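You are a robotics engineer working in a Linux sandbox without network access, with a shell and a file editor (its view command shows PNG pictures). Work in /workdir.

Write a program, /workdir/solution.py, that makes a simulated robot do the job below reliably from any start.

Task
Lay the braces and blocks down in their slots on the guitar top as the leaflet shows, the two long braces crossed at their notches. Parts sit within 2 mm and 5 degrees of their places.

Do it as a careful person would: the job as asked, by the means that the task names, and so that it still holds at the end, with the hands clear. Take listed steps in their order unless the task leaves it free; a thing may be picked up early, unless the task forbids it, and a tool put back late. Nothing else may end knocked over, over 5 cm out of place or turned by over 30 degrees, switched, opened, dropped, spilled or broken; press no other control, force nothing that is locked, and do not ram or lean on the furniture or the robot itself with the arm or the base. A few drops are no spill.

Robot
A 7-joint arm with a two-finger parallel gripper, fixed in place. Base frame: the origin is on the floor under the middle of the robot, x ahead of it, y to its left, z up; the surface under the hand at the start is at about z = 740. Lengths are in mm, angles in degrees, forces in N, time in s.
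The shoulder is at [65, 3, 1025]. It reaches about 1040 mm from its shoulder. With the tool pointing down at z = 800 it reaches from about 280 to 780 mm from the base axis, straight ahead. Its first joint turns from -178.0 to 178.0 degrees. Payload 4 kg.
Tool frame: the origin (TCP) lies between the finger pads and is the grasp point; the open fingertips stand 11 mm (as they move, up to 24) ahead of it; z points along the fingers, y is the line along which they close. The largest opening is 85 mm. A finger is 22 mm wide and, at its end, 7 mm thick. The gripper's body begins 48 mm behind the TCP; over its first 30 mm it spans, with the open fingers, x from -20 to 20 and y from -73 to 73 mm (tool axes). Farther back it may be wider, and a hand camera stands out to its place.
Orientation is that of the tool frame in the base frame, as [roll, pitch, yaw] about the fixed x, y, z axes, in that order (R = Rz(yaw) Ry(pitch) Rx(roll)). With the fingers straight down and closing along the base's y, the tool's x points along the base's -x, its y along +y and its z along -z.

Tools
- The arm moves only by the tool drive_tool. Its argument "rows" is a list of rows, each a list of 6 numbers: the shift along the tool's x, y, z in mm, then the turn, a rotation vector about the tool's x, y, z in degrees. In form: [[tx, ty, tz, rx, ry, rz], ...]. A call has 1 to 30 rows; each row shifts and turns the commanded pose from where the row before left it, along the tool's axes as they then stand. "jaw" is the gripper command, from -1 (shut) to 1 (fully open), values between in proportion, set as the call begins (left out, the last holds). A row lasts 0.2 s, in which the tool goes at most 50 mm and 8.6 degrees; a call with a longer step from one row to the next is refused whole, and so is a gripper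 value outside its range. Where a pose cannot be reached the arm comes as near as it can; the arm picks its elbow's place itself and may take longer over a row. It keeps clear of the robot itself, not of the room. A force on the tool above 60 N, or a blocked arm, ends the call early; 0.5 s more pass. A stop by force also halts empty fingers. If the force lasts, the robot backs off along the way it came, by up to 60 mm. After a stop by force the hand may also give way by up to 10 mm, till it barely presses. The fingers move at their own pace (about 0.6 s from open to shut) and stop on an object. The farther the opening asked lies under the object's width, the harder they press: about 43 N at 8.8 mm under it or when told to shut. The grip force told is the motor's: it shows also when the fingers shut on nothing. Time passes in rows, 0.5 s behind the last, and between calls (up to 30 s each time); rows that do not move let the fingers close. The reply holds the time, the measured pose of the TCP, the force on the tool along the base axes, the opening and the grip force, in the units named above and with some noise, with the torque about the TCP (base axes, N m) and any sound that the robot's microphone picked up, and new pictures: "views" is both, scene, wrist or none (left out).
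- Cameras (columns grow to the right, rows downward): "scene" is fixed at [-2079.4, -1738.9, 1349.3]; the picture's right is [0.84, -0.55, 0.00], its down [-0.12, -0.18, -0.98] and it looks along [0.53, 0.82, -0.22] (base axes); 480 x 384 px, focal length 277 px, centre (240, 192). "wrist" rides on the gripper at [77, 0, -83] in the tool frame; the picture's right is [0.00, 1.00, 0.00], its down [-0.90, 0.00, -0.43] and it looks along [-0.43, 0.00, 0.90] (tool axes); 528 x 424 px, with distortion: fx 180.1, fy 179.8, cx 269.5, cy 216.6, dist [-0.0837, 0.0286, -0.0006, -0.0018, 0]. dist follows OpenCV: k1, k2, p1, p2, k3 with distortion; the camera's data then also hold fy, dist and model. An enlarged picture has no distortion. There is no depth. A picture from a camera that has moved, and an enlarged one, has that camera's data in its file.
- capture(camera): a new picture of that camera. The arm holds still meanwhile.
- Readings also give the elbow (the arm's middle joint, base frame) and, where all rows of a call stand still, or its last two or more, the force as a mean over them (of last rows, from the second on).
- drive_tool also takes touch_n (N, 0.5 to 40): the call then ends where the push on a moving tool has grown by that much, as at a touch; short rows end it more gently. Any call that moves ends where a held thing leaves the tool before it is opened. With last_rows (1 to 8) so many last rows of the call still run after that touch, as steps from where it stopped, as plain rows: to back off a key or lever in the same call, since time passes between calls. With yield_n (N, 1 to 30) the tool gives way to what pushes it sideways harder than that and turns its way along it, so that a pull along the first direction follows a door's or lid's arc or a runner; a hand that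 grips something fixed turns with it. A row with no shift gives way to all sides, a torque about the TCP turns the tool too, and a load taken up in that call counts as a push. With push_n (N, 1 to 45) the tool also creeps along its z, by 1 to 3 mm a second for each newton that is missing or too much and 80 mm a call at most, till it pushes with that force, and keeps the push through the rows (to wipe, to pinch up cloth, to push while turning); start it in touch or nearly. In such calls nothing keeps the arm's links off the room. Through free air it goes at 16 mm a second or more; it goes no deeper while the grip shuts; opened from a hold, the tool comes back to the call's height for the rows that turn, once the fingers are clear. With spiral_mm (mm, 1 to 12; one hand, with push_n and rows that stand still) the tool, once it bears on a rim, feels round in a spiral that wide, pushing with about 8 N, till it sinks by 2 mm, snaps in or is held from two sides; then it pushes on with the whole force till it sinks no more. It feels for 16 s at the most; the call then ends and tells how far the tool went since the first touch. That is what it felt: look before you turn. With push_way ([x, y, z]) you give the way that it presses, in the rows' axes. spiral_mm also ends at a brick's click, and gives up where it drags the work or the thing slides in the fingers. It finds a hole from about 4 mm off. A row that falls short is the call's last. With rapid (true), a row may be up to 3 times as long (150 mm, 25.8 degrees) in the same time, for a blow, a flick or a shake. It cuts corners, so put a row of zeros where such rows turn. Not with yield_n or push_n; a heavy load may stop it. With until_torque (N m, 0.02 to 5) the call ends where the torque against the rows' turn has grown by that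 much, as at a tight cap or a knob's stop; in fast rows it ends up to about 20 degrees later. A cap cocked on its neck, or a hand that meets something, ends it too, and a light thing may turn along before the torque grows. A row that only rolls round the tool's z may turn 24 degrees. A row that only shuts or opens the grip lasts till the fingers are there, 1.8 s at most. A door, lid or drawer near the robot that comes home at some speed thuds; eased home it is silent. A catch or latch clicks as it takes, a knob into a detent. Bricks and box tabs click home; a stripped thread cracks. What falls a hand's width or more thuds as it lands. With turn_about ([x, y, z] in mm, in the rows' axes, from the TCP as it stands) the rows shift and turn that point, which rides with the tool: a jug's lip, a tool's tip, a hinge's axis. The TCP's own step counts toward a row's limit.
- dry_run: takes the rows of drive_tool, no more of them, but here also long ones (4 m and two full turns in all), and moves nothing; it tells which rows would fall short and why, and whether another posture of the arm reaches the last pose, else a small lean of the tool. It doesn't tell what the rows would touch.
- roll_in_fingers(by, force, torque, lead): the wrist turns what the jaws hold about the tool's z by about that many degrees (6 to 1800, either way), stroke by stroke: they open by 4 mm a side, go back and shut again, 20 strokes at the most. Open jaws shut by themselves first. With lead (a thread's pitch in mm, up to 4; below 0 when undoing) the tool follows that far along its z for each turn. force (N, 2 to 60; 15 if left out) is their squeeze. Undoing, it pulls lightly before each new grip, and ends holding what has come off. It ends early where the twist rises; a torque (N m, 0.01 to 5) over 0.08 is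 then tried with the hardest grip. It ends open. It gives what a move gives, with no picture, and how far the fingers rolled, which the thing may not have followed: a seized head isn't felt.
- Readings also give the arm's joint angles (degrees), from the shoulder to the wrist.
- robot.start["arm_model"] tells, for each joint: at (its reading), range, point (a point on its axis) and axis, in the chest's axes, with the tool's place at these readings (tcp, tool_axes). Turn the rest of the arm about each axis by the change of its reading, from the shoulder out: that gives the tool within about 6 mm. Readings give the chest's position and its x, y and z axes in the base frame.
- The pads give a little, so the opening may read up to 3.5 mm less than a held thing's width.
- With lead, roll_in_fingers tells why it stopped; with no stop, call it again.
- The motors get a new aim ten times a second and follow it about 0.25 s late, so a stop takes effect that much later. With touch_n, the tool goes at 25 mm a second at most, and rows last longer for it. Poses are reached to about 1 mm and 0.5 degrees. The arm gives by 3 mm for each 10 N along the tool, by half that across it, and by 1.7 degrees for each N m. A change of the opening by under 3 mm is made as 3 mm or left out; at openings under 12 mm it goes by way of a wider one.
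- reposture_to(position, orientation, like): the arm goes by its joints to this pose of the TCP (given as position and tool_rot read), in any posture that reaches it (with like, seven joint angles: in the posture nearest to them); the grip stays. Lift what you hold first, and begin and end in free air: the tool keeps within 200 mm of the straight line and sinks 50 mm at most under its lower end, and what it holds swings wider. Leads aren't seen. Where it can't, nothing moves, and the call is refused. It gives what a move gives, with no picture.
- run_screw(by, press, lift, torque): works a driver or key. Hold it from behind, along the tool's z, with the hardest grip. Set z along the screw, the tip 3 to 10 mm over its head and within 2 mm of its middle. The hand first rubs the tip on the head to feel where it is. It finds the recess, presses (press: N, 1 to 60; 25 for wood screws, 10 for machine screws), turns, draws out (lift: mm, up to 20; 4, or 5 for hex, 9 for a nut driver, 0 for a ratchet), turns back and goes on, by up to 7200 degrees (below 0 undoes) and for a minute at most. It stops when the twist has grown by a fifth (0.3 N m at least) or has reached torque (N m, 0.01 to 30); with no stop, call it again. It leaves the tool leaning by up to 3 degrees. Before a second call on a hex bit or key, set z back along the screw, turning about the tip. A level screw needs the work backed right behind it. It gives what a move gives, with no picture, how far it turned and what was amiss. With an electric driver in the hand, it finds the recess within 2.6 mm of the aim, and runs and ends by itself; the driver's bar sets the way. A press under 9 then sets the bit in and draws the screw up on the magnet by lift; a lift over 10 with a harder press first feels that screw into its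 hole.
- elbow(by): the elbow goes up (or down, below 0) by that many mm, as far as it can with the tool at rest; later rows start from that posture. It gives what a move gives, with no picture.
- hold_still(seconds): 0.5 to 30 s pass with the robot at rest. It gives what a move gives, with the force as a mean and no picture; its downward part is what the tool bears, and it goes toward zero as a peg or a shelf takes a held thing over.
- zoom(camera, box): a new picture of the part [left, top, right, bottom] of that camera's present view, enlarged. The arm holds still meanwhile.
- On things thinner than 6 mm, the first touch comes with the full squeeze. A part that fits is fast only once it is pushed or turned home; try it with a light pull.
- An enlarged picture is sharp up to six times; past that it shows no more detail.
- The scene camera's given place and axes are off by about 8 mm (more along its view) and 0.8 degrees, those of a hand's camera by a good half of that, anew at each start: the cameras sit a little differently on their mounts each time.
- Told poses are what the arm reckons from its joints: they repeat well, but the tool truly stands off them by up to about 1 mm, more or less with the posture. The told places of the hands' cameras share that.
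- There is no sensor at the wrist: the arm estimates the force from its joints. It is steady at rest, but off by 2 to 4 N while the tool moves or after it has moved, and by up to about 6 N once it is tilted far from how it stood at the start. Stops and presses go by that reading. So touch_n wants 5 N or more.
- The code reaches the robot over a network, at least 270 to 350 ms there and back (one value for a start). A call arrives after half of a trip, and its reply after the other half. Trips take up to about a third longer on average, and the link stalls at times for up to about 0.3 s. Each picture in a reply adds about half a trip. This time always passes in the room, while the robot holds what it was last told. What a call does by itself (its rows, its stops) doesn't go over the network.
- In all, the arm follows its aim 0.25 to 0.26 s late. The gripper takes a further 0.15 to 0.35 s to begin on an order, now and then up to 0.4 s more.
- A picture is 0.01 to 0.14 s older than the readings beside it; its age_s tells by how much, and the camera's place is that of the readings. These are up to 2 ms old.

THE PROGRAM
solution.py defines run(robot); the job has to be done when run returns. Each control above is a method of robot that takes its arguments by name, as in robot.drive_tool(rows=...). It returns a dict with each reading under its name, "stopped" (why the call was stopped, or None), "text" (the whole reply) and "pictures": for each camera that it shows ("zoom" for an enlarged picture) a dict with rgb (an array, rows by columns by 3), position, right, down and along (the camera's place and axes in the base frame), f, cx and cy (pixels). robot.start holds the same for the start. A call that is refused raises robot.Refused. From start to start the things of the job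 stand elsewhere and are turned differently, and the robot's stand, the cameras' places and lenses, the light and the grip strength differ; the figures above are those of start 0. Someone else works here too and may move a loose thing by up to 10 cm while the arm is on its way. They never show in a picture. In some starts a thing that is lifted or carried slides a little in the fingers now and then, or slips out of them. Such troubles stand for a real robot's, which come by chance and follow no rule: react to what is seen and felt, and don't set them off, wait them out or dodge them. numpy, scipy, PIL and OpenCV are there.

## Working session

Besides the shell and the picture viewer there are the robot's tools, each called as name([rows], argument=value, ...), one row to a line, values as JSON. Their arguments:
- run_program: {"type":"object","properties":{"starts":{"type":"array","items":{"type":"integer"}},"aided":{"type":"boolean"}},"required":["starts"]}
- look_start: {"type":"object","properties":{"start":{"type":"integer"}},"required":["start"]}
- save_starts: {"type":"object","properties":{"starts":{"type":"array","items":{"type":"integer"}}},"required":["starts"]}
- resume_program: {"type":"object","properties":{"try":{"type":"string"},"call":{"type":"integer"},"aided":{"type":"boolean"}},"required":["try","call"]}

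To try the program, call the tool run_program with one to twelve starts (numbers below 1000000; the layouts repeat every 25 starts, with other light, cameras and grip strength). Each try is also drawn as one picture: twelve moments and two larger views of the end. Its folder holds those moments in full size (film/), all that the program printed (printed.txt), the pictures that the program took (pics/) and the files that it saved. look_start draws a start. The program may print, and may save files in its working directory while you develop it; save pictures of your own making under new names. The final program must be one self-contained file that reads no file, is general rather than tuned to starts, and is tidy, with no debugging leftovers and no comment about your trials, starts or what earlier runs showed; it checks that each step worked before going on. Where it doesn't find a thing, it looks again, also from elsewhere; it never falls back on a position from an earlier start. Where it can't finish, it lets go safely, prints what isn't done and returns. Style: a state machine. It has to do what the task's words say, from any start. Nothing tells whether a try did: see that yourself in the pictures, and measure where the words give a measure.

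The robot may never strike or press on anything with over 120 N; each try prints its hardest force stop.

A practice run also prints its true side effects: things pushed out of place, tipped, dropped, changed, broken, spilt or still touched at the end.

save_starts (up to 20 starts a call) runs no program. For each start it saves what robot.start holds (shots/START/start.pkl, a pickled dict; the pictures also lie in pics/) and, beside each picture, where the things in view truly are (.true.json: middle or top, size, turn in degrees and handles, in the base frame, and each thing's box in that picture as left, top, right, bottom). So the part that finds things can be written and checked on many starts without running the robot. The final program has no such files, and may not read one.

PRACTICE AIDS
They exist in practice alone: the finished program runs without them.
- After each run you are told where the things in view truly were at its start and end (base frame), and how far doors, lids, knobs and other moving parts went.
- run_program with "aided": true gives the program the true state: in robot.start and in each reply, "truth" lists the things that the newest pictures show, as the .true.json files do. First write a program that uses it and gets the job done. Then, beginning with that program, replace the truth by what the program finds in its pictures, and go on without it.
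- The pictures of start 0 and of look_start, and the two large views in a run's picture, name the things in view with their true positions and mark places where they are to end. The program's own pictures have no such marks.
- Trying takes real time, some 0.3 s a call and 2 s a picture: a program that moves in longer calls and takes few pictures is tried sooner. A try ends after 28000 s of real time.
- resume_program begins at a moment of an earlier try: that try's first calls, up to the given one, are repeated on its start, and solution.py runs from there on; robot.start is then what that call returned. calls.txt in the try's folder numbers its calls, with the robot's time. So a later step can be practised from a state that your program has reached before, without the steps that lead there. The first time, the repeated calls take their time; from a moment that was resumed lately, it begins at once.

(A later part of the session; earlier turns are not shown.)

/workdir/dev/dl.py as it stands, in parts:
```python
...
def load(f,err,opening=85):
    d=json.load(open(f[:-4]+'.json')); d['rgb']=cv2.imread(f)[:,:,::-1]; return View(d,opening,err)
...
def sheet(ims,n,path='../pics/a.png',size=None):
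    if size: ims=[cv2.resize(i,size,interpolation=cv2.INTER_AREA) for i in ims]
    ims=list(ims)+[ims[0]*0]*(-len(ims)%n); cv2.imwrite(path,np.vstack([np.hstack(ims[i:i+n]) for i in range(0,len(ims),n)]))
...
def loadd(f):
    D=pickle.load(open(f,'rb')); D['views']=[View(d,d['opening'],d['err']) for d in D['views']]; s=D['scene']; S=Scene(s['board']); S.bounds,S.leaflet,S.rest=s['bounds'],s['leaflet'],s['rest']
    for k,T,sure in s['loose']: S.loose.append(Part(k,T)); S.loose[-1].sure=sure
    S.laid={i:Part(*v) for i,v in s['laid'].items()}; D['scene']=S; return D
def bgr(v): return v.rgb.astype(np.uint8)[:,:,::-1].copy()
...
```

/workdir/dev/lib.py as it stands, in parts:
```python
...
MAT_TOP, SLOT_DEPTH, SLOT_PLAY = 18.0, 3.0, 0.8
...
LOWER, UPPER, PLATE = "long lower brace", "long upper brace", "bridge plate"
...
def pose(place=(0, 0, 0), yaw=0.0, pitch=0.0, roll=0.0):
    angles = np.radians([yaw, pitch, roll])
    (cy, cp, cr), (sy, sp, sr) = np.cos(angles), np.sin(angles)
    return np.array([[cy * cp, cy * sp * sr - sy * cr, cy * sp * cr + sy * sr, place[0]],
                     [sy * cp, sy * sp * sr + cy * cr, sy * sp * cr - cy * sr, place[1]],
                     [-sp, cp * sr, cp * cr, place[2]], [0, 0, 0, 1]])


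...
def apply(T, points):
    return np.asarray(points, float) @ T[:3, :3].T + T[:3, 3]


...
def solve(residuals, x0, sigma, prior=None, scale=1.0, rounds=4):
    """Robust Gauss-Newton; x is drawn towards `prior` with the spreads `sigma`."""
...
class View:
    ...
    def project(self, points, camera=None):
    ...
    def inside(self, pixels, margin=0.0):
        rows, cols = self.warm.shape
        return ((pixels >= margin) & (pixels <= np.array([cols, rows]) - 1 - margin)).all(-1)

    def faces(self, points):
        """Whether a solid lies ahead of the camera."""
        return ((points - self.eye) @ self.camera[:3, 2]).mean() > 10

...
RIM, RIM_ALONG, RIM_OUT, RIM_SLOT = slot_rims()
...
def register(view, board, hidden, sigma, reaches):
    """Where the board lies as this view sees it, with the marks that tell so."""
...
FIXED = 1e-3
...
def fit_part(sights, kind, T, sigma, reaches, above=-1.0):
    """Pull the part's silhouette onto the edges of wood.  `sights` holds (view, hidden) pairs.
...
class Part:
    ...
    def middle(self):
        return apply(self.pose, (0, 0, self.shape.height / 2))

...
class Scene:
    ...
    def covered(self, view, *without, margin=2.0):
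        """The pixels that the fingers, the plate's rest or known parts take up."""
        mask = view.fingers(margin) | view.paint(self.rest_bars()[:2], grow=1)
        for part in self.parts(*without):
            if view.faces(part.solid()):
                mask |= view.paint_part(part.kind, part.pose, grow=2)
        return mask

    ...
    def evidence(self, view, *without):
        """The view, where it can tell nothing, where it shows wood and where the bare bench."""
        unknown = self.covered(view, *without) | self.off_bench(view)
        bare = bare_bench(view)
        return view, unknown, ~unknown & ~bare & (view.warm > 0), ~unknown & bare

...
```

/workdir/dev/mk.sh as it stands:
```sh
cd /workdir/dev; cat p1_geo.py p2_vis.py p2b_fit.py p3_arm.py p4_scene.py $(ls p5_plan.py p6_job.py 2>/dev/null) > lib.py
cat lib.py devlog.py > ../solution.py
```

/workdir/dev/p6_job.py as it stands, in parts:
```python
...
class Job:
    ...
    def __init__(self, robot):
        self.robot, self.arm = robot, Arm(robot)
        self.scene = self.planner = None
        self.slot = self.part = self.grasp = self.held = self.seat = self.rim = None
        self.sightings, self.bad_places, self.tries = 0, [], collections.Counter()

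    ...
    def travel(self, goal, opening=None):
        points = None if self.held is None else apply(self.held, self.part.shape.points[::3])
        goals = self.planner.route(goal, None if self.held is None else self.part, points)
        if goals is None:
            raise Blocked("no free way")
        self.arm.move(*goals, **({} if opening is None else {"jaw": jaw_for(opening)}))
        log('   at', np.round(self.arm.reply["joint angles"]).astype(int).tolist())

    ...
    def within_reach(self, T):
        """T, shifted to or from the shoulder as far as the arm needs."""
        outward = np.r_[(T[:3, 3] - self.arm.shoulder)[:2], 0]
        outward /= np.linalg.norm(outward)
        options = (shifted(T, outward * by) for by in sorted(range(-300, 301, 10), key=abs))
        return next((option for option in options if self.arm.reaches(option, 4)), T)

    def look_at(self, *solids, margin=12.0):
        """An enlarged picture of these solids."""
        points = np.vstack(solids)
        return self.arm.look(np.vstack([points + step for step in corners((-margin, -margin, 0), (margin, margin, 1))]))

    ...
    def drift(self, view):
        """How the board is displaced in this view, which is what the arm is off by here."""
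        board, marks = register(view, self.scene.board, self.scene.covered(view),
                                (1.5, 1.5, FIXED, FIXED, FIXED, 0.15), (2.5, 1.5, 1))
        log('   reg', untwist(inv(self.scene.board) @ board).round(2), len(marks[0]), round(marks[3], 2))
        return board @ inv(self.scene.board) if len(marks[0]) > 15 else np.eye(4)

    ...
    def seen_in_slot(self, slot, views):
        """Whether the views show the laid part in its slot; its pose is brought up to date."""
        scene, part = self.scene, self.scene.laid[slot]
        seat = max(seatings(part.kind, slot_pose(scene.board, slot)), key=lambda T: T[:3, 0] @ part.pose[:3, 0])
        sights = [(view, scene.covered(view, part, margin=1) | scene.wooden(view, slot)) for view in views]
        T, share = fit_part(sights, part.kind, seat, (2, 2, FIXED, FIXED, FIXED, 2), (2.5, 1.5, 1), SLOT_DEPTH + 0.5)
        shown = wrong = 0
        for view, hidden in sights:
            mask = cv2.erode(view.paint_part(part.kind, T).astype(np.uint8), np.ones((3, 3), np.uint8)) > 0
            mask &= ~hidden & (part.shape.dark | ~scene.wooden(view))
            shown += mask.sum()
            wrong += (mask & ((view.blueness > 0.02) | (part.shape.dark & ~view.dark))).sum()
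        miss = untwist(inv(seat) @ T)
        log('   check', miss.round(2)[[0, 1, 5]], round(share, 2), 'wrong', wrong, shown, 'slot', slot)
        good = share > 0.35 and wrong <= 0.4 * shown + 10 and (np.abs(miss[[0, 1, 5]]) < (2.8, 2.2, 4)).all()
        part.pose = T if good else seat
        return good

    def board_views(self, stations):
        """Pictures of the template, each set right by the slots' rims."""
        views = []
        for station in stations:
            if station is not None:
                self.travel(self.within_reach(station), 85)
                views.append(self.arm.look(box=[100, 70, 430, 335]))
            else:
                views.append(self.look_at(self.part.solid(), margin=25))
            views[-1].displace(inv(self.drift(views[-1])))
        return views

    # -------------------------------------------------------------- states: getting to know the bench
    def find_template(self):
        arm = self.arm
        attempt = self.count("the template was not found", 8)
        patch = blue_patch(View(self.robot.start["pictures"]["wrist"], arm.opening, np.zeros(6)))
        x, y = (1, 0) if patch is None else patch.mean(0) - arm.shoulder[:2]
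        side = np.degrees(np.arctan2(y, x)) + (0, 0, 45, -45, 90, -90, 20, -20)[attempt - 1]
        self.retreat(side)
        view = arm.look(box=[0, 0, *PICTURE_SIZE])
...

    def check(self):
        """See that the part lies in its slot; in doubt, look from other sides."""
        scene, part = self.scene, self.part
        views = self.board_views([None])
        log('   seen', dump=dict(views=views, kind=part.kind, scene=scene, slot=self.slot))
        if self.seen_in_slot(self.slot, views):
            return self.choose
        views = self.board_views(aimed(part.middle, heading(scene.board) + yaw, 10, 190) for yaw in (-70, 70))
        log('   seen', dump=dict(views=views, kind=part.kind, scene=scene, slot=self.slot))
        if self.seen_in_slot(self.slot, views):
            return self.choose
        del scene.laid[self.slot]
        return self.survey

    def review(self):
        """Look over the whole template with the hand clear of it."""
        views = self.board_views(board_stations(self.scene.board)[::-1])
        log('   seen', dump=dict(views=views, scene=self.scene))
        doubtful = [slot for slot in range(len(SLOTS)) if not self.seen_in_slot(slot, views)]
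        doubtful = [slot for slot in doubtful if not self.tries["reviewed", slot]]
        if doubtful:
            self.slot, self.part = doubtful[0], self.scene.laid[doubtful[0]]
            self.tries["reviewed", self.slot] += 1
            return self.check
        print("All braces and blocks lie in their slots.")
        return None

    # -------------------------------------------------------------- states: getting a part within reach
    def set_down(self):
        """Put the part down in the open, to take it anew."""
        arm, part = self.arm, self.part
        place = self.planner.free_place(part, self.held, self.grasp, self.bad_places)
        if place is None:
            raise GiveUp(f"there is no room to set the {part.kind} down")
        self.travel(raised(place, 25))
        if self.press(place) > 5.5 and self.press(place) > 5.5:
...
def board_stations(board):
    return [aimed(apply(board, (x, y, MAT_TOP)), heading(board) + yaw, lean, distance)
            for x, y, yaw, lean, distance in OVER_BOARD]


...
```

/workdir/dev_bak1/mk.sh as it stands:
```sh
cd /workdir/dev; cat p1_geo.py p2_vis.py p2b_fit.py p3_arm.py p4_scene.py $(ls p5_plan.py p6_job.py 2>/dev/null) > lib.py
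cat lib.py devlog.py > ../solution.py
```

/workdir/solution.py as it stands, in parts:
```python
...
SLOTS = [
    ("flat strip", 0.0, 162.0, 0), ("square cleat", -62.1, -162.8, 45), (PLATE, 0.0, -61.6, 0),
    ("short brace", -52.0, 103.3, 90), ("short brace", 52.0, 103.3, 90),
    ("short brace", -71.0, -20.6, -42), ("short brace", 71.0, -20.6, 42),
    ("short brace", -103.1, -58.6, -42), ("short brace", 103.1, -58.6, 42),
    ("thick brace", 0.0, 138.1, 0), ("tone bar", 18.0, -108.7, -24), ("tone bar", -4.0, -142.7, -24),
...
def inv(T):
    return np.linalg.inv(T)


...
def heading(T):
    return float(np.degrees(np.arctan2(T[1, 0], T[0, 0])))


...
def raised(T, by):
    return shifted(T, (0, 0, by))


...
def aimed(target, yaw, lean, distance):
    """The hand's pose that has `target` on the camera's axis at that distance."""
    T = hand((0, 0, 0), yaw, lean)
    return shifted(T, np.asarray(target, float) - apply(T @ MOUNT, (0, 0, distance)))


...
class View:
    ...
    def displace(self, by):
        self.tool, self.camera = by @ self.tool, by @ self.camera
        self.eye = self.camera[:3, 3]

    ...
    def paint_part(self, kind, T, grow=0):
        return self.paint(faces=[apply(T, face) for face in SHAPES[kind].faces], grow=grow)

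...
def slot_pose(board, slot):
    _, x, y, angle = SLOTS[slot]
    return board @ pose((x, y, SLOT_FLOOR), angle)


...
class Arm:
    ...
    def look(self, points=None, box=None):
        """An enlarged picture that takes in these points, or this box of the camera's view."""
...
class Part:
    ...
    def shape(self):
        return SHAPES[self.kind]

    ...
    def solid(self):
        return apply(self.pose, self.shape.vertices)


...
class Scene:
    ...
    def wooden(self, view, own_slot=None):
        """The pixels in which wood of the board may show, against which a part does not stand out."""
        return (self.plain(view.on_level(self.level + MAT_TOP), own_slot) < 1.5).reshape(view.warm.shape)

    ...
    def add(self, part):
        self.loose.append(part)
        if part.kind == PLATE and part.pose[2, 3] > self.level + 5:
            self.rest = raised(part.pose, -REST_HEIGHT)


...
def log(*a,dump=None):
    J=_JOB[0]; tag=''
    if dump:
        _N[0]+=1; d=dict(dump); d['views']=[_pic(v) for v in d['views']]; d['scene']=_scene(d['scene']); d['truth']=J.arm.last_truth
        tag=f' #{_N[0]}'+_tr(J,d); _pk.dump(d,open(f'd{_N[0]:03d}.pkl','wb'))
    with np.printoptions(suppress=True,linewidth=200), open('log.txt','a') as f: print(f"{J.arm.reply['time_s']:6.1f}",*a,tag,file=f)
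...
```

View /workdir/pics/a.png

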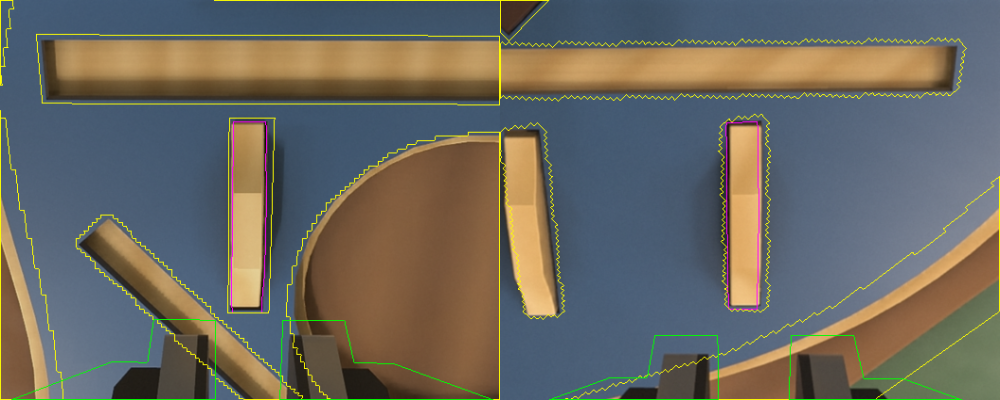

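```bash
cd /workdir/dev; python3 - <<'E'
s=open('p6_job.py').read()
s=s.replace('''        shown = wrong = 0
        for view, hidden in sights:
            mask = cv2.erode(view.paint_part(part.kind, T).astype(np.uint8), np.ones((3, 3), np.uint8)) > 0
            mask &= ~hidden & (part.shape.dark | ~scene.wooden(view))
            shown += mask.sum()
            wrong += (mask & ((view.blueness > 0.02) | (part.shape.dark & ~view.dark))).sum()
''','''        wrong = allowed = 0
        for view, hidden in sights:
            mask = cv2.erode(view.paint_part(part.kind, T).astype(np.uint8), np.ones((3, 3), np.uint8)) > 0
            telling = mask & ~hidden & (part.shape.dark | ~scene.wooden(view))
            wrong += (telling & ((view.blueness > 0.02) | (part.shape.dark & ~view.dark))).sum()
            allowed += 0.4 * telling.sum() + 0.03 * mask.sum()
''')
s=s.replace("'wrong', wrong, shown,","'wrong', wrong, int(allowed),").replace("wrong <= 0.4 * shown + 10","wrong <= allowed")
a=s.index("    def board_views(self"); b=s.index("    # -------------------------------------------------------------- states: getting to know")
s=s[:a]+'''    def board_views(self, stations):
        """Pictures of the template, each set right by the slots' rims."""
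        views = []
        for station in stations:
            self.travel(self.within_reach(station), 85)
            views.append(self.arm.look(box=[100, 70, 430, 335]))
            views[-1].displace(inv(self.drift(views[-1])))
        log('   seen', dump=dict(views=views, scene=self.scene, slot=self.slot))
        return views

'''+s[b:]
a=s.index("    def check(self"); b=s.index("    # -------------------------------------------------------------- states: getting a part within reach")
s=s[:a]+'''    def check(self):
        """See that the part has stayed in its slot."""
        view = self.look_at(self.part.solid(), margin=25)
        view.displace(inv(self.drift(view)))
        log('   seen', dump=dict(views=[view], scene=self.scene, slot=self.slot))
        return self.choose if self.seen_in_slot(self.slot, [view]) else self.inspect

    def inspect(self):
        """Look at a doubtful slot from two sides."""
        scene = self.scene
        target = raised(slot_pose(scene.board, self.slot), 5)[:3, 3]
        views = self.board_views(aimed(target, heading(scene.board) + yaw, 10, 200) for yaw in (-70, 70))
        self.inspected.add(self.slot)
        if self.seen_in_slot(self.slot, views):
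            return self.choose
        del scene.laid[self.slot]
        return self.survey

    def review(self):
        """Look over the whole template with the hand clear of it."""
        views = self.board_views(board_stations(self.scene.board)[::-1])
        doubtful = [slot for slot in range(len(SLOTS)) if not self.seen_in_slot(slot, views)]
        self.slot = next((slot for slot in doubtful if slot not in self.inspected), None)
        if self.slot is not None:
            return self.inspect
        print("All braces and blocks lie in their slots.")
        return None

'''+s[b:]
s=s.replace("self.sightings, self.bad_places, self.tries = 0, [], collections.Counter()","self.sightings, self.bad_places, self.inspected, self.tries = 0, [], set(), collections.Counter()")
open('p6_job.py','w').write(s)
E
sh mk.sh; python3 -c "import lib"; python3 -m pyflakes ../solution.py 2>/dev/null | head
```

```text
(no output)
```

run_program(starts=[1,2,3,7,8,10], aided=true)

```text
start 1: the program ran to its end; ended at 427 s after 228 calls; force stops 0; side effects: none; picture: runs/015_start1/film.png
truly, at the start (base frame, mm): long lower brace middle [417.0, 249.0, 748.0], turned 5.0 degrees; long upper brace middle [426.0, -274.0, 748.0], turned 2.0 degrees; tone bar middle [471.0, -330.0, 747.0], turned -174.0 degrees; tone bar middle [400.0, -245.0, 747.0], turned -1.0 degrees; short brace middle [305.0, -361.0, 745.0], turned -22.0 degrees; short brace middle [581.0, -335.0, 745.0], turned 7.0 degrees; short brace middle [576.0, 297.0, 745.0], turned -17.0 degrees; short brace middle [652.0, -298.0, 745.0], turned 26.0 degrees; neck block middle [719.0, -399.0, 760.0], turned 155.0 degrees; tail block middle [393.0, -523.0, 760.0], turned -79.0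 degrees; square cleat middle [521.0, -432.0, 743.0], turned 43.0 degrees; bracing leaflet middle [762.0, -45.0, 873.0], turned -84.0 degrees
truly, at the end (base frame, mm): long lower brace middle [417.0, 249.0, 748.0], turned 5.0 degrees; long upper brace middle [426.0, -274.0, 748.0], turned 2.0 degrees; thick brace middle [523.0, 414.0, 749.0], turned 180.0 degrees; tone bar middle [471.0, -330.0, 747.0], turned -174.0 degrees; short brace middle [484.0, 297.0, 745.0], turned -28.0 degrees; short brace middle [581.0, -335.0, 745.0], turned 7.0 degrees; short brace middle [576.0, 297.0, 745.0], turned -17.0 degrees; short brace middle [652.0, -298.0, 745.0], turned 26.0 degrees; short brace middle [527.0, 359.0, 745.0], turned -3.0 degrees; flat strip middle [454.0, 144.0, 761.0], turned 0.0 degrees; neck block middle [719.0, -399.0, 760.0], turned 155.0 degrees; tail block middle [393.0, -523.0, 760.0], turned -79.0 degrees; bridge plate middle [314.0, 371.0, 742.0], turned 0.0 degrees; plate rest middle [318.0, 322.0, 745.0], turned -5.0 degrees
Not finished: the bridge plate would not go into slot 3. Not laid: bridge plate, short brace, short brace, short brace, short brace, short brace, short brace, thick brace, tone bar, tone bar, long lower brace, long upper brace, tail block, neck block

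start 2: the program ran to its end; ended at 386 s after 209 calls; force stops 0; side effects: none; picture: runs/015_start2/film.png
truly, at the start (base frame, mm): long lower brace middle [446.0, 199.0, 748.0], turned 3.0 degrees; long upper brace middle [461.0, -326.0, 748.0], turned -2.0 degrees; thick brace middle [514.0, 239.0, 749.0], turned -1.0 degrees; tone bar middle [358.0, -372.0, 747.0], turned -11.0 degrees; tone bar middle [569.0, -372.0, 747.0], turned 5.0 degrees; short brace middle [428.0, -434.0, 745.0], turned 10.0 degrees; short brace middle [481.0, 325.0, 745.0], turned 30.0 degrees; short brace middle [468.0, -374.0, 745.0], turned 37.0 degrees; short brace middle [391.0, 273.0, 745.0], turned -2.0 degrees; short brace middle [643.0, -409.0, 745.0], turned -22.0 degrees; short brace middle [655.0, 270.0, 745.0], turned -8.0 degrees; flat strip middle [773.0, 156.0, 744.0], turned 58.0 degrees; neck block middle [713.0, -503.0, 760.0], turned 72.0 degrees; tail block middle [480.0, -541.0, 760.0], turned -69.0 degrees; bridge plate middle [303.0, 282.0, 752.0], turned -5.0 degrees; square cleat middle [325.0, -438.0, 743.0], turned 131.0 degrees
truly, at the end (base frame, mm): long lower brace middle [446.0, 199.0, 748.0], turned 3.0 degrees; long upper brace middle [461.0, -326.0, 748.0], turned -2.0 degrees; thick brace middle [514.0, 239.0, 749.0], turned -1.0 degrees; tone bar middle [569.0, -372.0, 747.0], turned 5.0 degrees; short brace middle [481.0, 325.0, 745.0], turned 30.0 degrees; short brace middle [391.0, 273.0, 745.0], turned -2.0 degrees; short brace middle [643.0, -409.0, 745.0], turned -22.0 degrees; short brace middle [655.0, 270.0, 745.0], turned -8.0 degrees; flat strip middle [453.0, 94.0, 759.0], turned 0.0 degrees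; neck block middle [713.0, -503.0, 760.0], turned 72.0 degrees; tail block middle [480.0, -541.0, 760.0], turned -69.0 degrees; bridge plate middle [315.0, 382.0, 742.0], turned 0.0 degrees; plate rest middle [303.0, 281.0, 745.0], turned -5.0 degrees
Not finished: the bridge plate would not go into slot 3. Not laid: bridge plate, short brace, short brace, short brace, short brace, short brace, short brace, thick brace, tone bar, tone bar, long lower brace, long upper brace, tail block, neck block

start 3: the program ran to its end; ended at 356 s after 181 calls; force stops 0; side effects: none; picture: runs/015_start3/film.png
truly, at the start (base frame, mm): long lower brace middle [161.0, 498.0, 748.0], turned 43.0 degrees; long upper brace middle [576.0, 153.0, 748.0], turned 48.0 degrees; thick brace middle [174.0, 584.0, 749.0], turned 39.0 degrees; tone bar middle [575.0, -36.0, 747.0], turned 14.0 degrees; tone bar middle [739.0, 10.0, 747.0], turned -90.0 degrees; short brace middle [532.0, 11.0, 745.0], turned 59.0 degrees; short brace middle [633.0, 113.0, 745.0], turned 60.0 degrees; short brace middle [677.0, 175.0, 745.0], turned 32.0 degrees; neck block middle [818.0, 256.0, 760.0], turned 171.0 degrees; tail block middle [676.0, 96.0, 760.0], turned 48.0 degrees; square cleat middle [262.0, 174.0, 743.0], turned 46.0 degrees
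truly, at the end (base frame, mm): long lower brace middle [161.0, 498.0, 748.0], turned 43.0 degrees; long upper brace middle [576.0, 153.0, 748.0], turned 48.0 degrees; thick brace middle [174.0, 584.0, 749.0], turned 39.0 degrees; tone bar middle [739.0, 10.0, 747.0], turned -90.0 degrees; short brace middle [52.0, 549.0, 745.0], turned 50.0 degrees; short brace middle [633.0, 113.0, 745.0], turned 60.0 degrees; short brace middle [144.0, 666.0, 745.0], turned 12.0 degrees; short brace middle [677.0, 175.0, 745.0], turned 32.0 degrees; short brace middle [244.0, 706.0, 745.0], turned 58.0 degrees; flat strip middle [254.0, 457.0, 759.0], turned -135.0 degrees; neck block middle [818.0, 256.0, 760.0], turned 171.0 degrees; tail block middle [676.0, 96.0, 760.0], turned 48.0 degrees; bridge plate middle [-28.0, 541.0, 742.0], turned 45.0 degrees; square cleat middle [439.0, 184.0, 758.0], turned 0.0 degrees; plate rest middle [40.0, 481.0, 745.0], turned 44.0 degrees
Not finished: the bridge plate would not go into slot 3. Not laid: bridge plate, short brace, short brace, short brace, short brace, short brace, short brace, thick brace, tone bar, tone bar, long lower brace, long upper brace, tail block, neck block

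start 7: the program ran to its end; ended at 402 s after 208 calls; force stops 0; side effects: none; picture: runs/015_start7/film.png
truly, at the start (base frame, mm): long lower brace middle [152.0, 503.0, 748.0], turned 49.0 degrees; long upper brace middle [578.0, 125.0, 748.0], turned 39.0 degrees; thick brace middle [187.0, 602.0, 749.0], turned 45.0 degrees; tone bar middle [416.0, 32.0, 747.0], turned 137.0 degrees; tone bar middle [624.0, 46.0, 747.0], turned 45.0 degrees; short brace middle [507.0, 123.0, 745.0], turned 38.0 degrees; short brace middle [43.0, 557.0, 745.0], turned 80.0 degrees; short brace middle [136.0, 616.0, 745.0], turned 38.0 degrees; short brace middle [706.0, 271.0, 745.0], turned 32.0 degrees; short brace middle [83.0, 639.0, 745.0], turned 25.0 degrees; flat strip middle [303.0, 735.0, 744.0], turned 153.0 degrees; neck block middle [840.0, 168.0, 760.0], turned -159.0 degrees; tail block middle [735.0, 148.0, 760.0], turned -147.0 degrees; bridge plate middle [37.0, 472.0, 752.0], turned 37.0 degrees; plate rest middle [37.0, 472.0, 745.0], turned 37.0 degrees
truly, at the end (base frame, mm): long lower brace middle [152.0, 503.0, 748.0], turned 49.0 degrees; long upper brace middle [578.0, 125.0, 748.0], turned 39.0 degrees; thick brace middle [187.0, 602.0, 749.0], turned 45.0 degrees; tone bar middle [624.0, 46.0, 747.0], turned 45.0 degrees; short brace middle [507.0, 123.0, 745.0], turned 38.0 degrees; short brace middle [43.0, 557.0, 745.0], turned 80.0 degrees; short brace middle [551.0, 174.0, 745.0], turned 42.0 degrees; short brace middle [136.0, 616.0, 745.0], turned 38.0 degrees; short brace middle [706.0, 271.0, 745.0], turned 32.0 degrees; short brace middle [83.0, 639.0, 745.0], turned 25.0 degrees; flat strip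 middle [253.0, 457.0, 759.0], turned 45.0 degrees; neck block middle [840.0, 168.0, 760.0], turned -159.0 degrees; tail block middle [735.0, 148.0, 760.0], turned -147.0 degrees; bridge plate middle [-28.0, 541.0, 742.0], turned 45.0 degrees; square cleat middle [440.0, 184.0, 758.0], turned -90.0 degrees; plate rest middle [37.0, 472.0, 745.0], turned 37.0 degrees
Not finished: the bridge plate would not go into slot 3. Not laid: bridge plate, short brace, short brace, short brace, short brace, short brace, short brace, thick brace, tone bar, tone bar, long lower brace, long upper brace, tail block, neck block

start 8: the program ran to its end; ended at 402 s after 205 calls; force stops 0; side effects: none; picture: runs/015_start8/film.png
truly, at the start (base frame, mm): long lower brace middle [152.0, 644.0, 748.0], turned 49.0 degrees; long upper brace middle [514.0, 265.0, 748.0], turned 39.0 degrees; thick brace middle [168.0, 719.0, 749.0], turned 47.0 degrees; tone bar middle [309.0, 195.0, 747.0], turned 130.0 degrees; tone bar middle [583.0, 266.0, 747.0], turned 52.0 degrees; short brace middle [72.0, 623.0, 745.0], turned 27.0 degrees; short brace middle [63.0, 726.0, 745.0], turned 40.0 degrees; short brace middle [682.0, 277.0, 745.0], turned 50.0 degrees; short brace middle [138.0, 777.0, 745.0], turned 72.0 degrees; flat strip middle [258.0, 805.0, 744.0], turned 140.0 degrees; neck block middle [677.0, 350.0, 760.0], turned -46.0 degrees; tail block middle [564.0, 65.0, 760.0], turned -8.0 degrees; bridge plate middle [-13.0, 619.0, 752.0], turned 35.0 degrees; square cleat middle [655.0, 231.0, 743.0], turned 126.0 degrees; plate rest middle [-13.0, 619.0, 745.0], turned 35.0 degrees; bracing leaflet middle [515.0, 759.0, 873.0], turned -43.0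 degrees
truly, at the end (base frame, mm): long lower brace middle [152.0, 644.0, 748.0], turned 49.0 degrees; long upper brace middle [514.0, 265.0, 748.0], turned 39.0 degrees; thick brace middle [168.0, 719.0, 749.0], turned 47.0 degrees; tone bar middle [309.0, 195.0, 747.0], turned 130.0 degrees; tone bar middle [583.0, 266.0, 747.0], turned 52.0 degrees; short brace middle [614.0, 195.0, 745.0], turned 41.0 degrees; short brace middle [72.0, 623.0, 745.0], turned 27.0 degrees; short brace middle [589.0, 214.0, 745.0], turned 58.0 degrees; short brace middle [63.0, 726.0, 745.0], turned 40.0 degrees; short brace middle [682.0, 277.0, 745.0], turned 50.0 degrees; short brace middle [138.0, 777.0, 745.0], turned 72.0 degrees; flat strip middle [218.0, 563.0, 759.0], turned -135.0 degrees; neck block middle [677.0, 350.0, 760.0], turned -46.0 degrees; tail block middle [564.0, 65.0, 760.0], turned -8.0 degrees; bridge plate middle [447.0, 139.0, 742.0], turned 45.0 degrees; square cleat middle [404.0, 291.0, 758.0], turned 90.0 degrees
Not finished: the bridge plate would not go into slot 3. Not laid: bridge plate, short brace, short brace, short brace, short brace, short brace, short brace, thick brace, tone bar, tone bar, long lower brace, long upper brace, tail block, neck block

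start 10: the program ran to its end; ended at 366 s after 193 calls; force stops 0; side effects: none; picture: runs/015_start10/film.png
truly, at the start (base frame, mm): long lower brace middle [454.0, 408.0, 748.0], turned 1.0 degrees; long upper brace middle [423.0, -124.0, 748.0], turned -7.0 degrees; thick brace middle [524.0, 444.0, 749.0], turned -2.0 degrees; tone bar middle [500.0, -323.0, 747.0], turned 137.0 degrees; tone bar middle [322.0, -239.0, 747.0], turned -133.0 degrees; short brace middle [420.0, -191.0, 745.0], turned -32.0 degrees; short brace middle [394.0, 512.0, 745.0], turned -29.0 degrees; short brace middle [508.0, -247.0, 745.0], turned -10.0 degrees; short brace middle [471.0, 490.0, 745.0], turned 11.0 degrees; short brace middle [646.0, -199.0, 745.0], turned -21.0 degrees; short brace middle [553.0, 497.0, 745.0], turned 31.0 degrees; flat strip middle [637.0, 598.0, 744.0], turned -108.0 degrees; neck block middle [673.0, -344.0, 760.0], turned 133.0 degrees; tail block middle [507.0, -183.0, 760.0], turned -6.0 degrees; bridge plate middle [323.0, 460.0, 752.0], turned 17.0 degrees; square cleat middle [730.0, -220.0, 743.0], turned -67.0 degrees
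truly, at the end (base frame, mm): long lower brace middle [454.0, 408.0, 748.0], turned 1.0 degrees; long upper brace middle [423.0, -124.0, 748.0], turned -7.0 degrees; thick brace middle [524.0, 444.0, 749.0], turned -2.0 degrees; tone bar middle [322.0, -239.0, 747.0], turned -133.0 degrees; short brace middle [394.0, 512.0, 745.0], turned -29.0 degrees; short brace middle [508.0, -247.0, 745.0], turned -10.0 degrees; short brace middle [471.0, 490.0, 745.0], turned 11.0 degrees; short brace middle [646.0, -199.0, 745.0], turned -21.0 degrees; short brace middle [553.0, 497.0, 745.0], turned 31.0 degrees; flat strip middle [453.0, 294.0, 759.0], turned 180.0 degrees; neck block middle [673.0, -344.0, 760.0], turned 133.0 degrees; tail block middle [507.0, -183.0, 760.0], turned -6.0 degrees; bridge plate middle [314.0, 553.0, 742.0], turned 30.0 degrees; plate rest middle [323.0, 460.0, 745.0], turned 17.0 degrees
Not finished: the bridge plate would not go into slot 3. Not laid: bridge plate, short brace, short brace, short brace, short brace, short brace, short brace, thick brace, tone bar, tone bar, long lower brace, long upper brace, tail block, neck block
```

```bash
cd /workdir/runs; grep -v ' at \|reg' 015_start1/log.txt | sed -n '5,85p' | cut -c1-150
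```

```text
  65.1 found 16 ['long l', 'bridge', 'flat s', 'long l', 'short ', 'tone b', 'tail b', 'tone b', 'thick ', 'short ', 'short ', 'square', 'short ', 'sh
  65.1 state choose 
  65.1 SLOT 0 flat strip cost 0.3 [28.0, 16.0, 1.0, 0.0, 0.0, 1.0] [ 0. -0.  0.] 
  65.1 state approach 
  77.6    look [ 0.92  0.44 -0.02] 1.0  #2
  85.0    down [-0.24 -0.18 -0.28  0.   -0.    0.26] None 
  85.0 state grip 
  86.9    grip 15.9 31.6 [0.4, 1.1, -1.1] 
  86.9    inhand [0.06 0.15 0.08] 0.85 15.9  #3 truth [0.2 0.8 0.4] 0 tilt 0
  86.9 state carry 
  89.0 TROUBLE stopped in row 4: the held thing left the tool; the commanded pose is now the measured one 
  89.0 state recover 
  89.0    opening 0.0 [345. 402. 815.] 
  95.8 state survey 
 122.7 found 16 ['long l', 'bridge', 'long l', 'short ', 'tone b', 'tail b', 'tone b', 'thick ', 'short ', 'short ', 'square', 'short ', 'short ', 'sh
 122.7 state choose 
 122.7 SLOT 0 flat strip cost 0.3 [28.0, 16.0, 1.0, 0.0, 0.0, 1.0] [180.  -0.   0.] 
 122.7 state approach 
 127.7    look [-0.96 -0.16 -0.03] 0.99  #5
 134.8    down [-0.47 -0.34  0.25 -0.3   0.2   0.16] None 
 134.8 state grip 
 136.7    grip 15.9 32.2 [-1.3, 0.9, 0.1] 
 136.7    inhand [-0.32 -0.15  0.04] 0.86 15.9  #6 truth [0.2 0.8 0.5] -0 tilt 180
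 136.7 state carry 
 141.1    inhand [-0.08  0.02 -0.05] 1.0 15.9  #7 truth [-0.2  0.6  0.1] 0 tilt 180
 141.1 state rest_on_rim 
 146.4    touch [-0.02 -0.92 -0.43  0.4  -0.2   0.17] [-1.0, 0.8, 0.7] 
 146.4 state lower 
 149.6    touch [-0.13  0.88 -2.9  -0.2   0.1   0.17] [-0.2, 1.1, 0.2] 
 152.7    touch [-0.07 -0.72 -2.8  -0.3   0.1  -0.33] [-0.3, 1.9, 0.1] 
 156.2    touch [ 0.63 -0.22 -0.5   0.3   0.3   0.17] [-1.0, -0.4, -1.8] 
 156.2 state release 
 159.8 state check 
 159.8    seen  #8
 159.8    check [-1.76 -0.36 -0.08] 0.95 wrong 43 360 slot 0 
 159.8 state choose 
 159.8 SLOT 1 square cleat cost 0.0 [29.0, 17.0, 1.0, 0.0, 0.0, 1.0] [180.  -0.   0.] 
 159.8 state approach 
 164.7    look [-0.47 -0.36 -0.22] 0.98  #9
 171.7    down [ 0.23 -0.3  -0.18  0.2   0.4   0.35] None 
 171.7 state grip 
 173.6    grip 16.8 32.1 [-0.9, 0.2, 0.2] 
 173.6    inhand [-0.15  0.   -0.13] 0.52 16.8  #10 truth [ 0.6  0.8 -0.2] -90 tilt 0
 173.6 state carry 
 177.8    inhand [0.03 0.   0.01] 0.65 16.8  #11 truth [ 0.4  0.4 -0.2] -90 tilt 0
 177.8 state rest_on_rim 
 183.2    touch [ 0.75  0.19 -0.17  0.4  -0.1   0.11] [-1.9, 1.3, 0.8] 
 183.2 state lower 
 186.8    touch [-0.1  -0.29  0.6  -0.3  -0.2  -0.39] [-2.4, 1.4, 0.9] 
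 186.8 state release 
 190.4 state check 
 190.4    seen  #12
 190.4    check [-0.86 -0.39  0.68] 0.96 wrong 383 3402 slot 1 
 190.4 state choose 
 190.4 SLOT 2 bridge plate cost 0.3 [34.0, 22.0, 1.0, 0.0, 0.0, 0.0] [180.  -0.   0.] 
 190.4 state approach 
 195.2    look [-0.44 -0.16 -0.32] 0.97  #13
 202.2    down [-0.3   0.66  0.46 -0.1   0.2  -0.29] None 
 202.2 state grip 
 204.1    grip 22.0 32.2 [-0.7, 1.0, 1.9] 
 204.1 state set_down 
 210.8    touch [-0.19 -0.71  0.43  0.2   0.2   0.08] [-1.9, 1.1, 0.0] 
 215.7 state choose 
 215.7 SLOT 2 bridge plate cost 0.3 [34.0, 22.0, 1.0, 0.0, 0.0, 0.0] [180.  -0.   0.] 
 215.7 state approach 
 217.0    look [ 0.78 -0.04 -0.16] 0.97  #14
 224.4    down [ 0.12  0.43  0.46 -0.1  -0.1  -0.06] None 
 224.4 state grip 
 226.2    grip 22.0 31.7 [-0.7, -0.1, 0.5] 
 226.2 state set_down 
 232.9    touch [ 1.   -0.2   0.26 -0.1  -0.1  -0.32] [-2.1, -0.5, 0.4] 
 237.7 state choose 
 237.7 SLOT 2 bridge plate cost 0.3 [34.0, 22.0, 1.0, 0.0, 0.0, 0.0] [180.  -0.   0.] 
 237.7 state approach 
 239.6    look [ 0.68 -0.18 -0.08] 0.98  #15
 246.8    down [ 0.16 -0.43  0.68 -0.3  -0.    0.02] None 
 246.8 state grip 
 248.8    grip 22.0 31.5 [-1.2, -0.4, 0.7] 
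 248.8 state set_down 
 255.4    touch [ 0.05 -0.36  0.3  -0.    0.   -0.32] [-1.1, 0.6, 2.4] 
 260.1 state choose 
```

```bash
cd /workdir/dev; grep -h 'touch\|SLOT [01] \|check \[\|TROUBLE' ../runs/015_start{2,3,7,8,10}/log.txt | awk '$1<160' | cut -c1-90; cat > t28.py <<'E'
from dl import *
ims=[]
for f in ['015_start1/d008','015_start1/d012']:
    D=loadd(f'../runs/{f}.pkl'); v=D['views'][0]; S=D['scene']
    print([ (t['name'],t['centre'],t['tilt'],t['foot_top_z']) for t in D['truth'] if t['name'] in('flat strip','square cleat')])
    ims.append(bgr(v))
sheet(ims,2)
E
python3 t28.py
```

```text
  62.6 SLOT 0 flat strip cost 0.6 [28.0, 16.0, 1.0, 6.0, 0.0, 1.0] [-0.  6.  0.] 
  95.4    touch [-0.41  0.13 -0.26 -0.01  0.1   0.14] [-0.9, -0.2, 1.4] 
  98.9    touch [-0.05 -0.37  0.2   0.03  0.   -0.26] [0.3, -0.9, 0.0] 
 102.5    check [0.32 0.16 0.27] 0.98 wrong 0 370 slot 0 
 102.5 SLOT 1 square cleat cost 0.0 [29.0, 17.0, 1.0, 0.0, 0.0, 1.0] [180.  -0.   0.] 
 125.1    touch [ 0.19  0.41 -0.65 -0.1   0.1   0.22] [-1.3, 2.0, 0.8] 
 128.6    touch [ 0.62 -0.49  0.7  -0.1   0.1  -0.28] [-1.4, 0.7, 1.4] 
 132.3    check [-1.36 -0.25  0.26] 0.96 wrong 532 3343 slot 1 
  65.5 SLOT 0 flat strip cost 0.5 [28.0, 16.0, 1.0, 0.0, 0.0, 1.0] [-0. -0. -0.] 
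 102.3    touch [ 0.77 -0.67 -0.44 -0.2   0.2   0.36] [-1.5, 2.0, -0.4] 
 105.9    touch [ 0.13 -0.26  0.4   0.3   0.1  -0.14] [0.0, 1.6, 0.8] 
 110.1    check [ 0.81 -0.27 -0.  ] 0.98 wrong 0 297 slot 0 
 110.1 SLOT 1 square cleat cost 0.1 [29.0, 17.0, 0.0, 0.0, 0.0, 1.0] [-90.  -0.   0.] 
 132.4    touch [ 0.29  0.07 -0.55 -0.3  -0.1  -0.19] [-0.2, 1.1, 0.7] 
 136.0    touch [-0.11 -0.43  0.4   0.1   0.2  -0.19] [1.1, 1.4, 1.9] 
 139.8    check [-0.5  -0.35 -0.22] 0.98 wrong 160 4105 slot 1 
  64.0 SLOT 0 flat strip cost 9.4 [37.03418951347105, 16.0, 1.0, 10.0, -7.0, 0.0] [-20.  1
  96.2    touch [ 0.05  0.07  2.65  0.02  0.01 -0.14] [-0.3, 0.6, 1.0] 
 101.1 SLOT 0 flat strip cost 0.0 [28.0, 16.0, 1.0, 0.0, 0.0, 1.0] [ 0. -0.  0.] 
 122.0    touch [-0.11 -0.41  0.03  0.2   0.2  -0.37] [-0.7, 0.1, 0.2] 
 125.7    touch [ 0.03 -0.07  0.2  -0.2   0.1   0.13] [-1.0, 0.3, 0.4] 
 129.1    check [ 0.38 -0.06  0.  ] 1.0 wrong 0 302 slot 0 
 129.1 SLOT 1 square cleat cost 0.1 [29.0, 17.0, 1.0, 0.0, 0.0, 1.0] [180.  -0.   0.] 
 152.6    touch [ 0.17 -0.13 -0.67 -0.3   0.   -0.15] [-1.4, 0.2, 1.6] 
 156.3    touch [ 0.87  0.06  0.8   0.1  -0.2   0.25] [-0.2, -0.8, 1.7] 
 159.8    check [-1.26 -0.48 -0.38] 0.96 wrong 700 4271 slot 1 
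  63.8 SLOT 0 flat strip cost 13.1 [37.03418951347105, 16.0, 1.0, 20.0, -7.0, 0.0] [-20.  
 117.9 SLOT 0 flat strip cost 8.4 [28.0, 16.0, 1.0, 20.0, -7.0, 0.0] [-0. 20. -7.] 
 145.2    touch [-0.69  0.67  1.32 -0.13 -0.2   0.07] [-1.9, 0.2, 0.2] 
 150.0 SLOT 0 flat strip cost 0.3 [28.0, 16.0, 1.0, 0.0, 0.0, 1.0] [180.  -0.   0.] 
  64.6 SLOT 0 flat strip cost 5.0 [28.0, 16.0, 1.0, 20.0, 0.0, 0.0] [-0. 20. -0.] 
  97.3    touch [ 0.12  0.19  0.16 -0.18  0.1   0.21] [0.5, -1.3, 1.7] 
 101.9 SLOT 0 flat strip cost 0.1 [28.0, 16.0, 1.0, 0.0, 0.0, 1.0] [-0. -0.  0.] 
 122.7    touch [ 0.39  0.19 -0.63  0.    0.1  -0.08] [0.0, -0.3, 1.3] 
 126.5    touch [-0.22 -0.41  0.4   0.    0.1  -0.08] [0.0, -0.6, 1.4] 
 130.1    check [ 0.52  0.33 -0.36] 0.66 wrong 0 382 slot 0 
 130.1 SLOT 1 square cleat cost 0.3 [29.0, 17.0, 0.0, 0.0, 0.0, 1.0] [-90.  -0.   0.] 
 152.9    touch [ 0.66 -0.22 -1.03 -0.   -0.2  -0.15] [-0.2, -1.5, 2.1] 
 156.3    touch [-0.53 -0.06  0.8  -0.   -0.2  -0.05] [-0.7, 0.3, 1.6] 
 159.7    check [-0.22 -0.37  0.03] 0.96 wrong 91 3324 slot 1 
[('flat strip', [454.0, 144.0, 761.0], 178, [755.0, 767.0]), ('square cleat', [521.0, -432.0, 743.0], 0, [740.0, 747.0])]
[('square cleat', [391.0, -181.0, 758.0], 0, [755.0, 762.0])]
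```

View /workdir/pics/a.png

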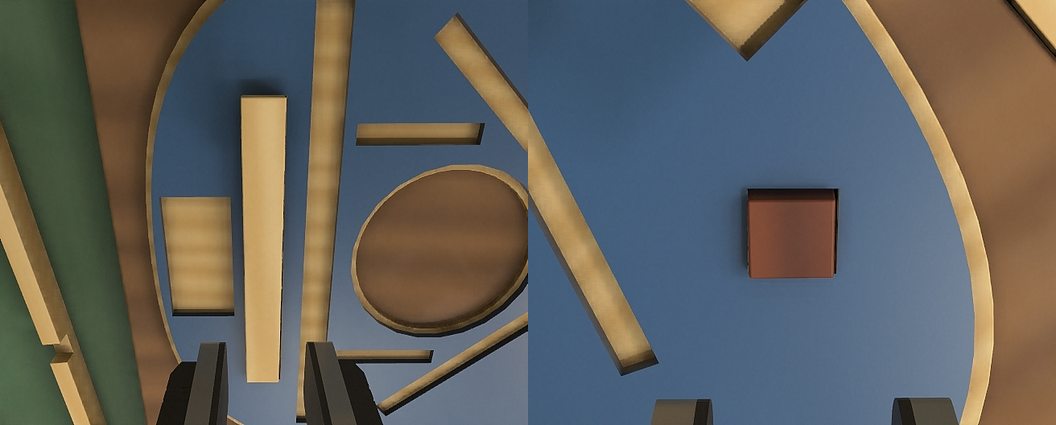

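```bash
cd /workdir/dev; grep -h level ../runs/01[345]*/log.txt | awk '{printf "%.2f ",$3}'; echo; cat > t29.py <<'E'
from dl import *
import lib
rows=[]
for f in sorted(glob.glob('../runs/014_*/d*.pkl'))[::2]:
    D=pickle.load(open(f,'rb'))
    if 'seen' not in D and 'held' not in D: continue
    D=loadd(f); v=D['views'][0]; S=D['scene']; hid=S.covered(v)
    board,(pts,pix,nrm,sh)=register(v,S.board,hid,(1.5,1.5,FIXED,FIXED,FIXED,.15),(2.5,1.5,1))
    if len(pts)<100: continue
    far=pts[:,2]<MAT_TOP-1
    # outward direction per point
    idx=[np.argmin(np.abs(RIM[:,:2]-p[:2]).sum(1)) for p in pts]; out=RIM_OUT[idx]
    def res(x):
        P=pts+np.outer(far,(0,0,-x[3]))+out*np.where(far,x[4],x[5])[:,None]
        return ((v.project(apply(board@pose((x[0],x[1],0),x[2]),P))-pix)*nrm).sum(1)
    x=solve(res,np.zeros(6),[2,2,.3,2,1,1],scale=.6,rounds=6); rows.append(x[3:])
r=np.array(rows); print(len(r),np.median(r,0).round(2),r.std(0).round(2))
E
python3 t29.py
```

```text
740.02 740.53 740.04 740.43 738.20 740.03 740.15 740.46 739.39 740.05 740.28 739.94 740.00 
39 [ 0.26 -0.17 -0.17] [1.58 0.5  0.13]
```

```bash
cd /workdir/dev; cat > t30.py <<'E'
from dl import *
for f in sorted(glob.glob('../runs/015_*/d001.pkl')):
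    D=loadd(f); S=D['scene']; V=D['views']; zs=[]
    for p in S.loose:
        if p.kind==PLATE: continue
        ev=[S.evidence(v,p) for v in V if v.inside(v.project(p.middle),5) and v.faces(p.middle[None])]
        T,sh=fit_part([(e[0],e[1]) for e in ev],p.kind,p.pose,(5,5,5,FIXED,FIXED,3),(2.5,1.5,1.5))
        if len(ev)>2: zs.append(T[2,3]-S.level)
    print(f[8:],round(S.level,2),np.median(zs).round(2),np.std(zs).round(2),len(zs))
E
python3 t30.py
```

```text
015_start1/d001.pkl 740.46 -0.9 0.34 14
015_start10/d001.pkl 739.39 -0.88 0.36 13
015_start2/d001.pkl 740.05 -0.22 0.52 13
015_start3/d001.pkl 740.28 -0.68 0.34 14
015_start7/d001.pkl 739.94 -0.36 0.66 14
015_start8/d001.pkl 740.0 -0.02 0.73 15
```

```bash
cd /workdir/dev; awk '$1>63 && $1<120' ../runs/015_start8/log.txt | cut -c1-130; grep -c TROUBLE ../runs/015*/log.txt | tr '\n' ' '; grep -h 'touch' ../runs/015*/log.txt | awk '$1>200' | grep -o '\[[^]]*\]' | awk 'NR%2==1' | tr -d '[]' | awk '{s+=$3; q+=$3*$3; n++} END {print n, s/n, sqrt(q/n-(s/n)^2)}'
```

```text
  63.8 found 16 ['tone b', 'bridge', 'tail b', 'long l', 'long l', 'short ', 'thick ', 'short ', 'tone b', 'short ', 'short ', 'sq
  63.8 state choose 
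  63.8 SLOT 0 flat strip cost 13.1 [37.03418951347105, 16.0, 1.0, 20.0, -7.0, 0.0] [-20.  20.  -7.] 
  63.8 state approach 
  78.2    at [70, 75, -14, 17, 4, 69, 47] 
  78.2    look [-0.01 -0.7  -0.08] 1.0  #2
  85.5    down [ 0.67  0.54  0.3  -0.14 -0.21  0.1 ] None 
  85.5 state grip 
  87.6    grip 0.0 24.4 [-1.3, 0.9, 0.8] 
  91.7 state survey 
  95.8    at [43, 30, 6, 83, -4, 64, 10] 
 117.9 found 16 ['tone b', 'bridge', 'tail b', 'long l', 'long l', 'short ', 'thick ', 'short ', 'tone b', 'short ', 'short ', 'sq
 117.9 state choose 
 117.9 SLOT 0 flat strip cost 8.4 [28.0, 16.0, 1.0, 20.0, -7.0, 0.0] [-0. 20. -7.] 
 117.9 state approach 
../runs/015_start1/log.txt:2 ../runs/015_start10/log.txt:0 ../runs/015_start2/log.txt:0 ../runs/015_start3/log.txt:0 ../runs/015_start7/log.txt:1 ../runs/015_start8/log.txt:0 35 0.135714 0.214173
```

```bash
cd /workdir/dev; grep -B4 -A4 TROUBLE ../runs/015_start[17]/log.txt | cut -c17-140 | tail -20; python3 - <<'E'
from dl import *
for f in ['015_start8/d002','015_start8/d004']:
    D=pickle.load(open(f'../runs/{f}.pkl','rb')); print([(t['centre'],t['yaw'],t['tilt']) for t in D['truth'] if t['name']=='flat strip'])
E
```

```text
t1/log.txt- 357.3    down [ 0.19 -0.18  0.03  0.3  -0.1   0.01] None 
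t1/log.txt- 357.3 state grip 
t1/log.txt- 359.1    grip 22.0 31.9 [-0.8, 1.1, 1.6] 
t1/log.txt- 359.1 state set_down 
t1/log.txt: 361.4 TROUBLE stopped in row 6: the held thing left the tool; the commanded pose is now the measured one 
t1/log.txt- 361.4 state recover 
t1/log.txt- 361.4    opening 0.0 [313. 402. 791.] 
t1/log.txt- 368.3 state survey 
t1/log.txt- 372.6    at [-2, 28, 44, 94, -23, 65, 52] 

t7/log.txt- 328.3    down [ 0.08  0.    0.41 -0.1  -0.1  -0.06] None 
t7/log.txt- 328.3 state grip 
t7/log.txt- 330.3    grip 22.0 22.0 [0.9, 0.7, 1.2] 
t7/log.txt- 330.3 state set_down 
t7/log.txt: 332.5 TROUBLE stopped in row 6: the held thing left the tool; the commanded pose is now the measured one 
t7/log.txt- 332.5 state recover 
t7/log.txt- 332.5    opening 0.0 [-27. 540. 790.] 
t7/log.txt- 340.4 state survey 
t7/log.txt- 344.4    at [35, 21, 17, 98, -9, 59, 30] 
[([258.0, 805.0, 744.0], 140.0, 0)]
[([322.0, 767.0, 744.0], 129.0, 0)]
```

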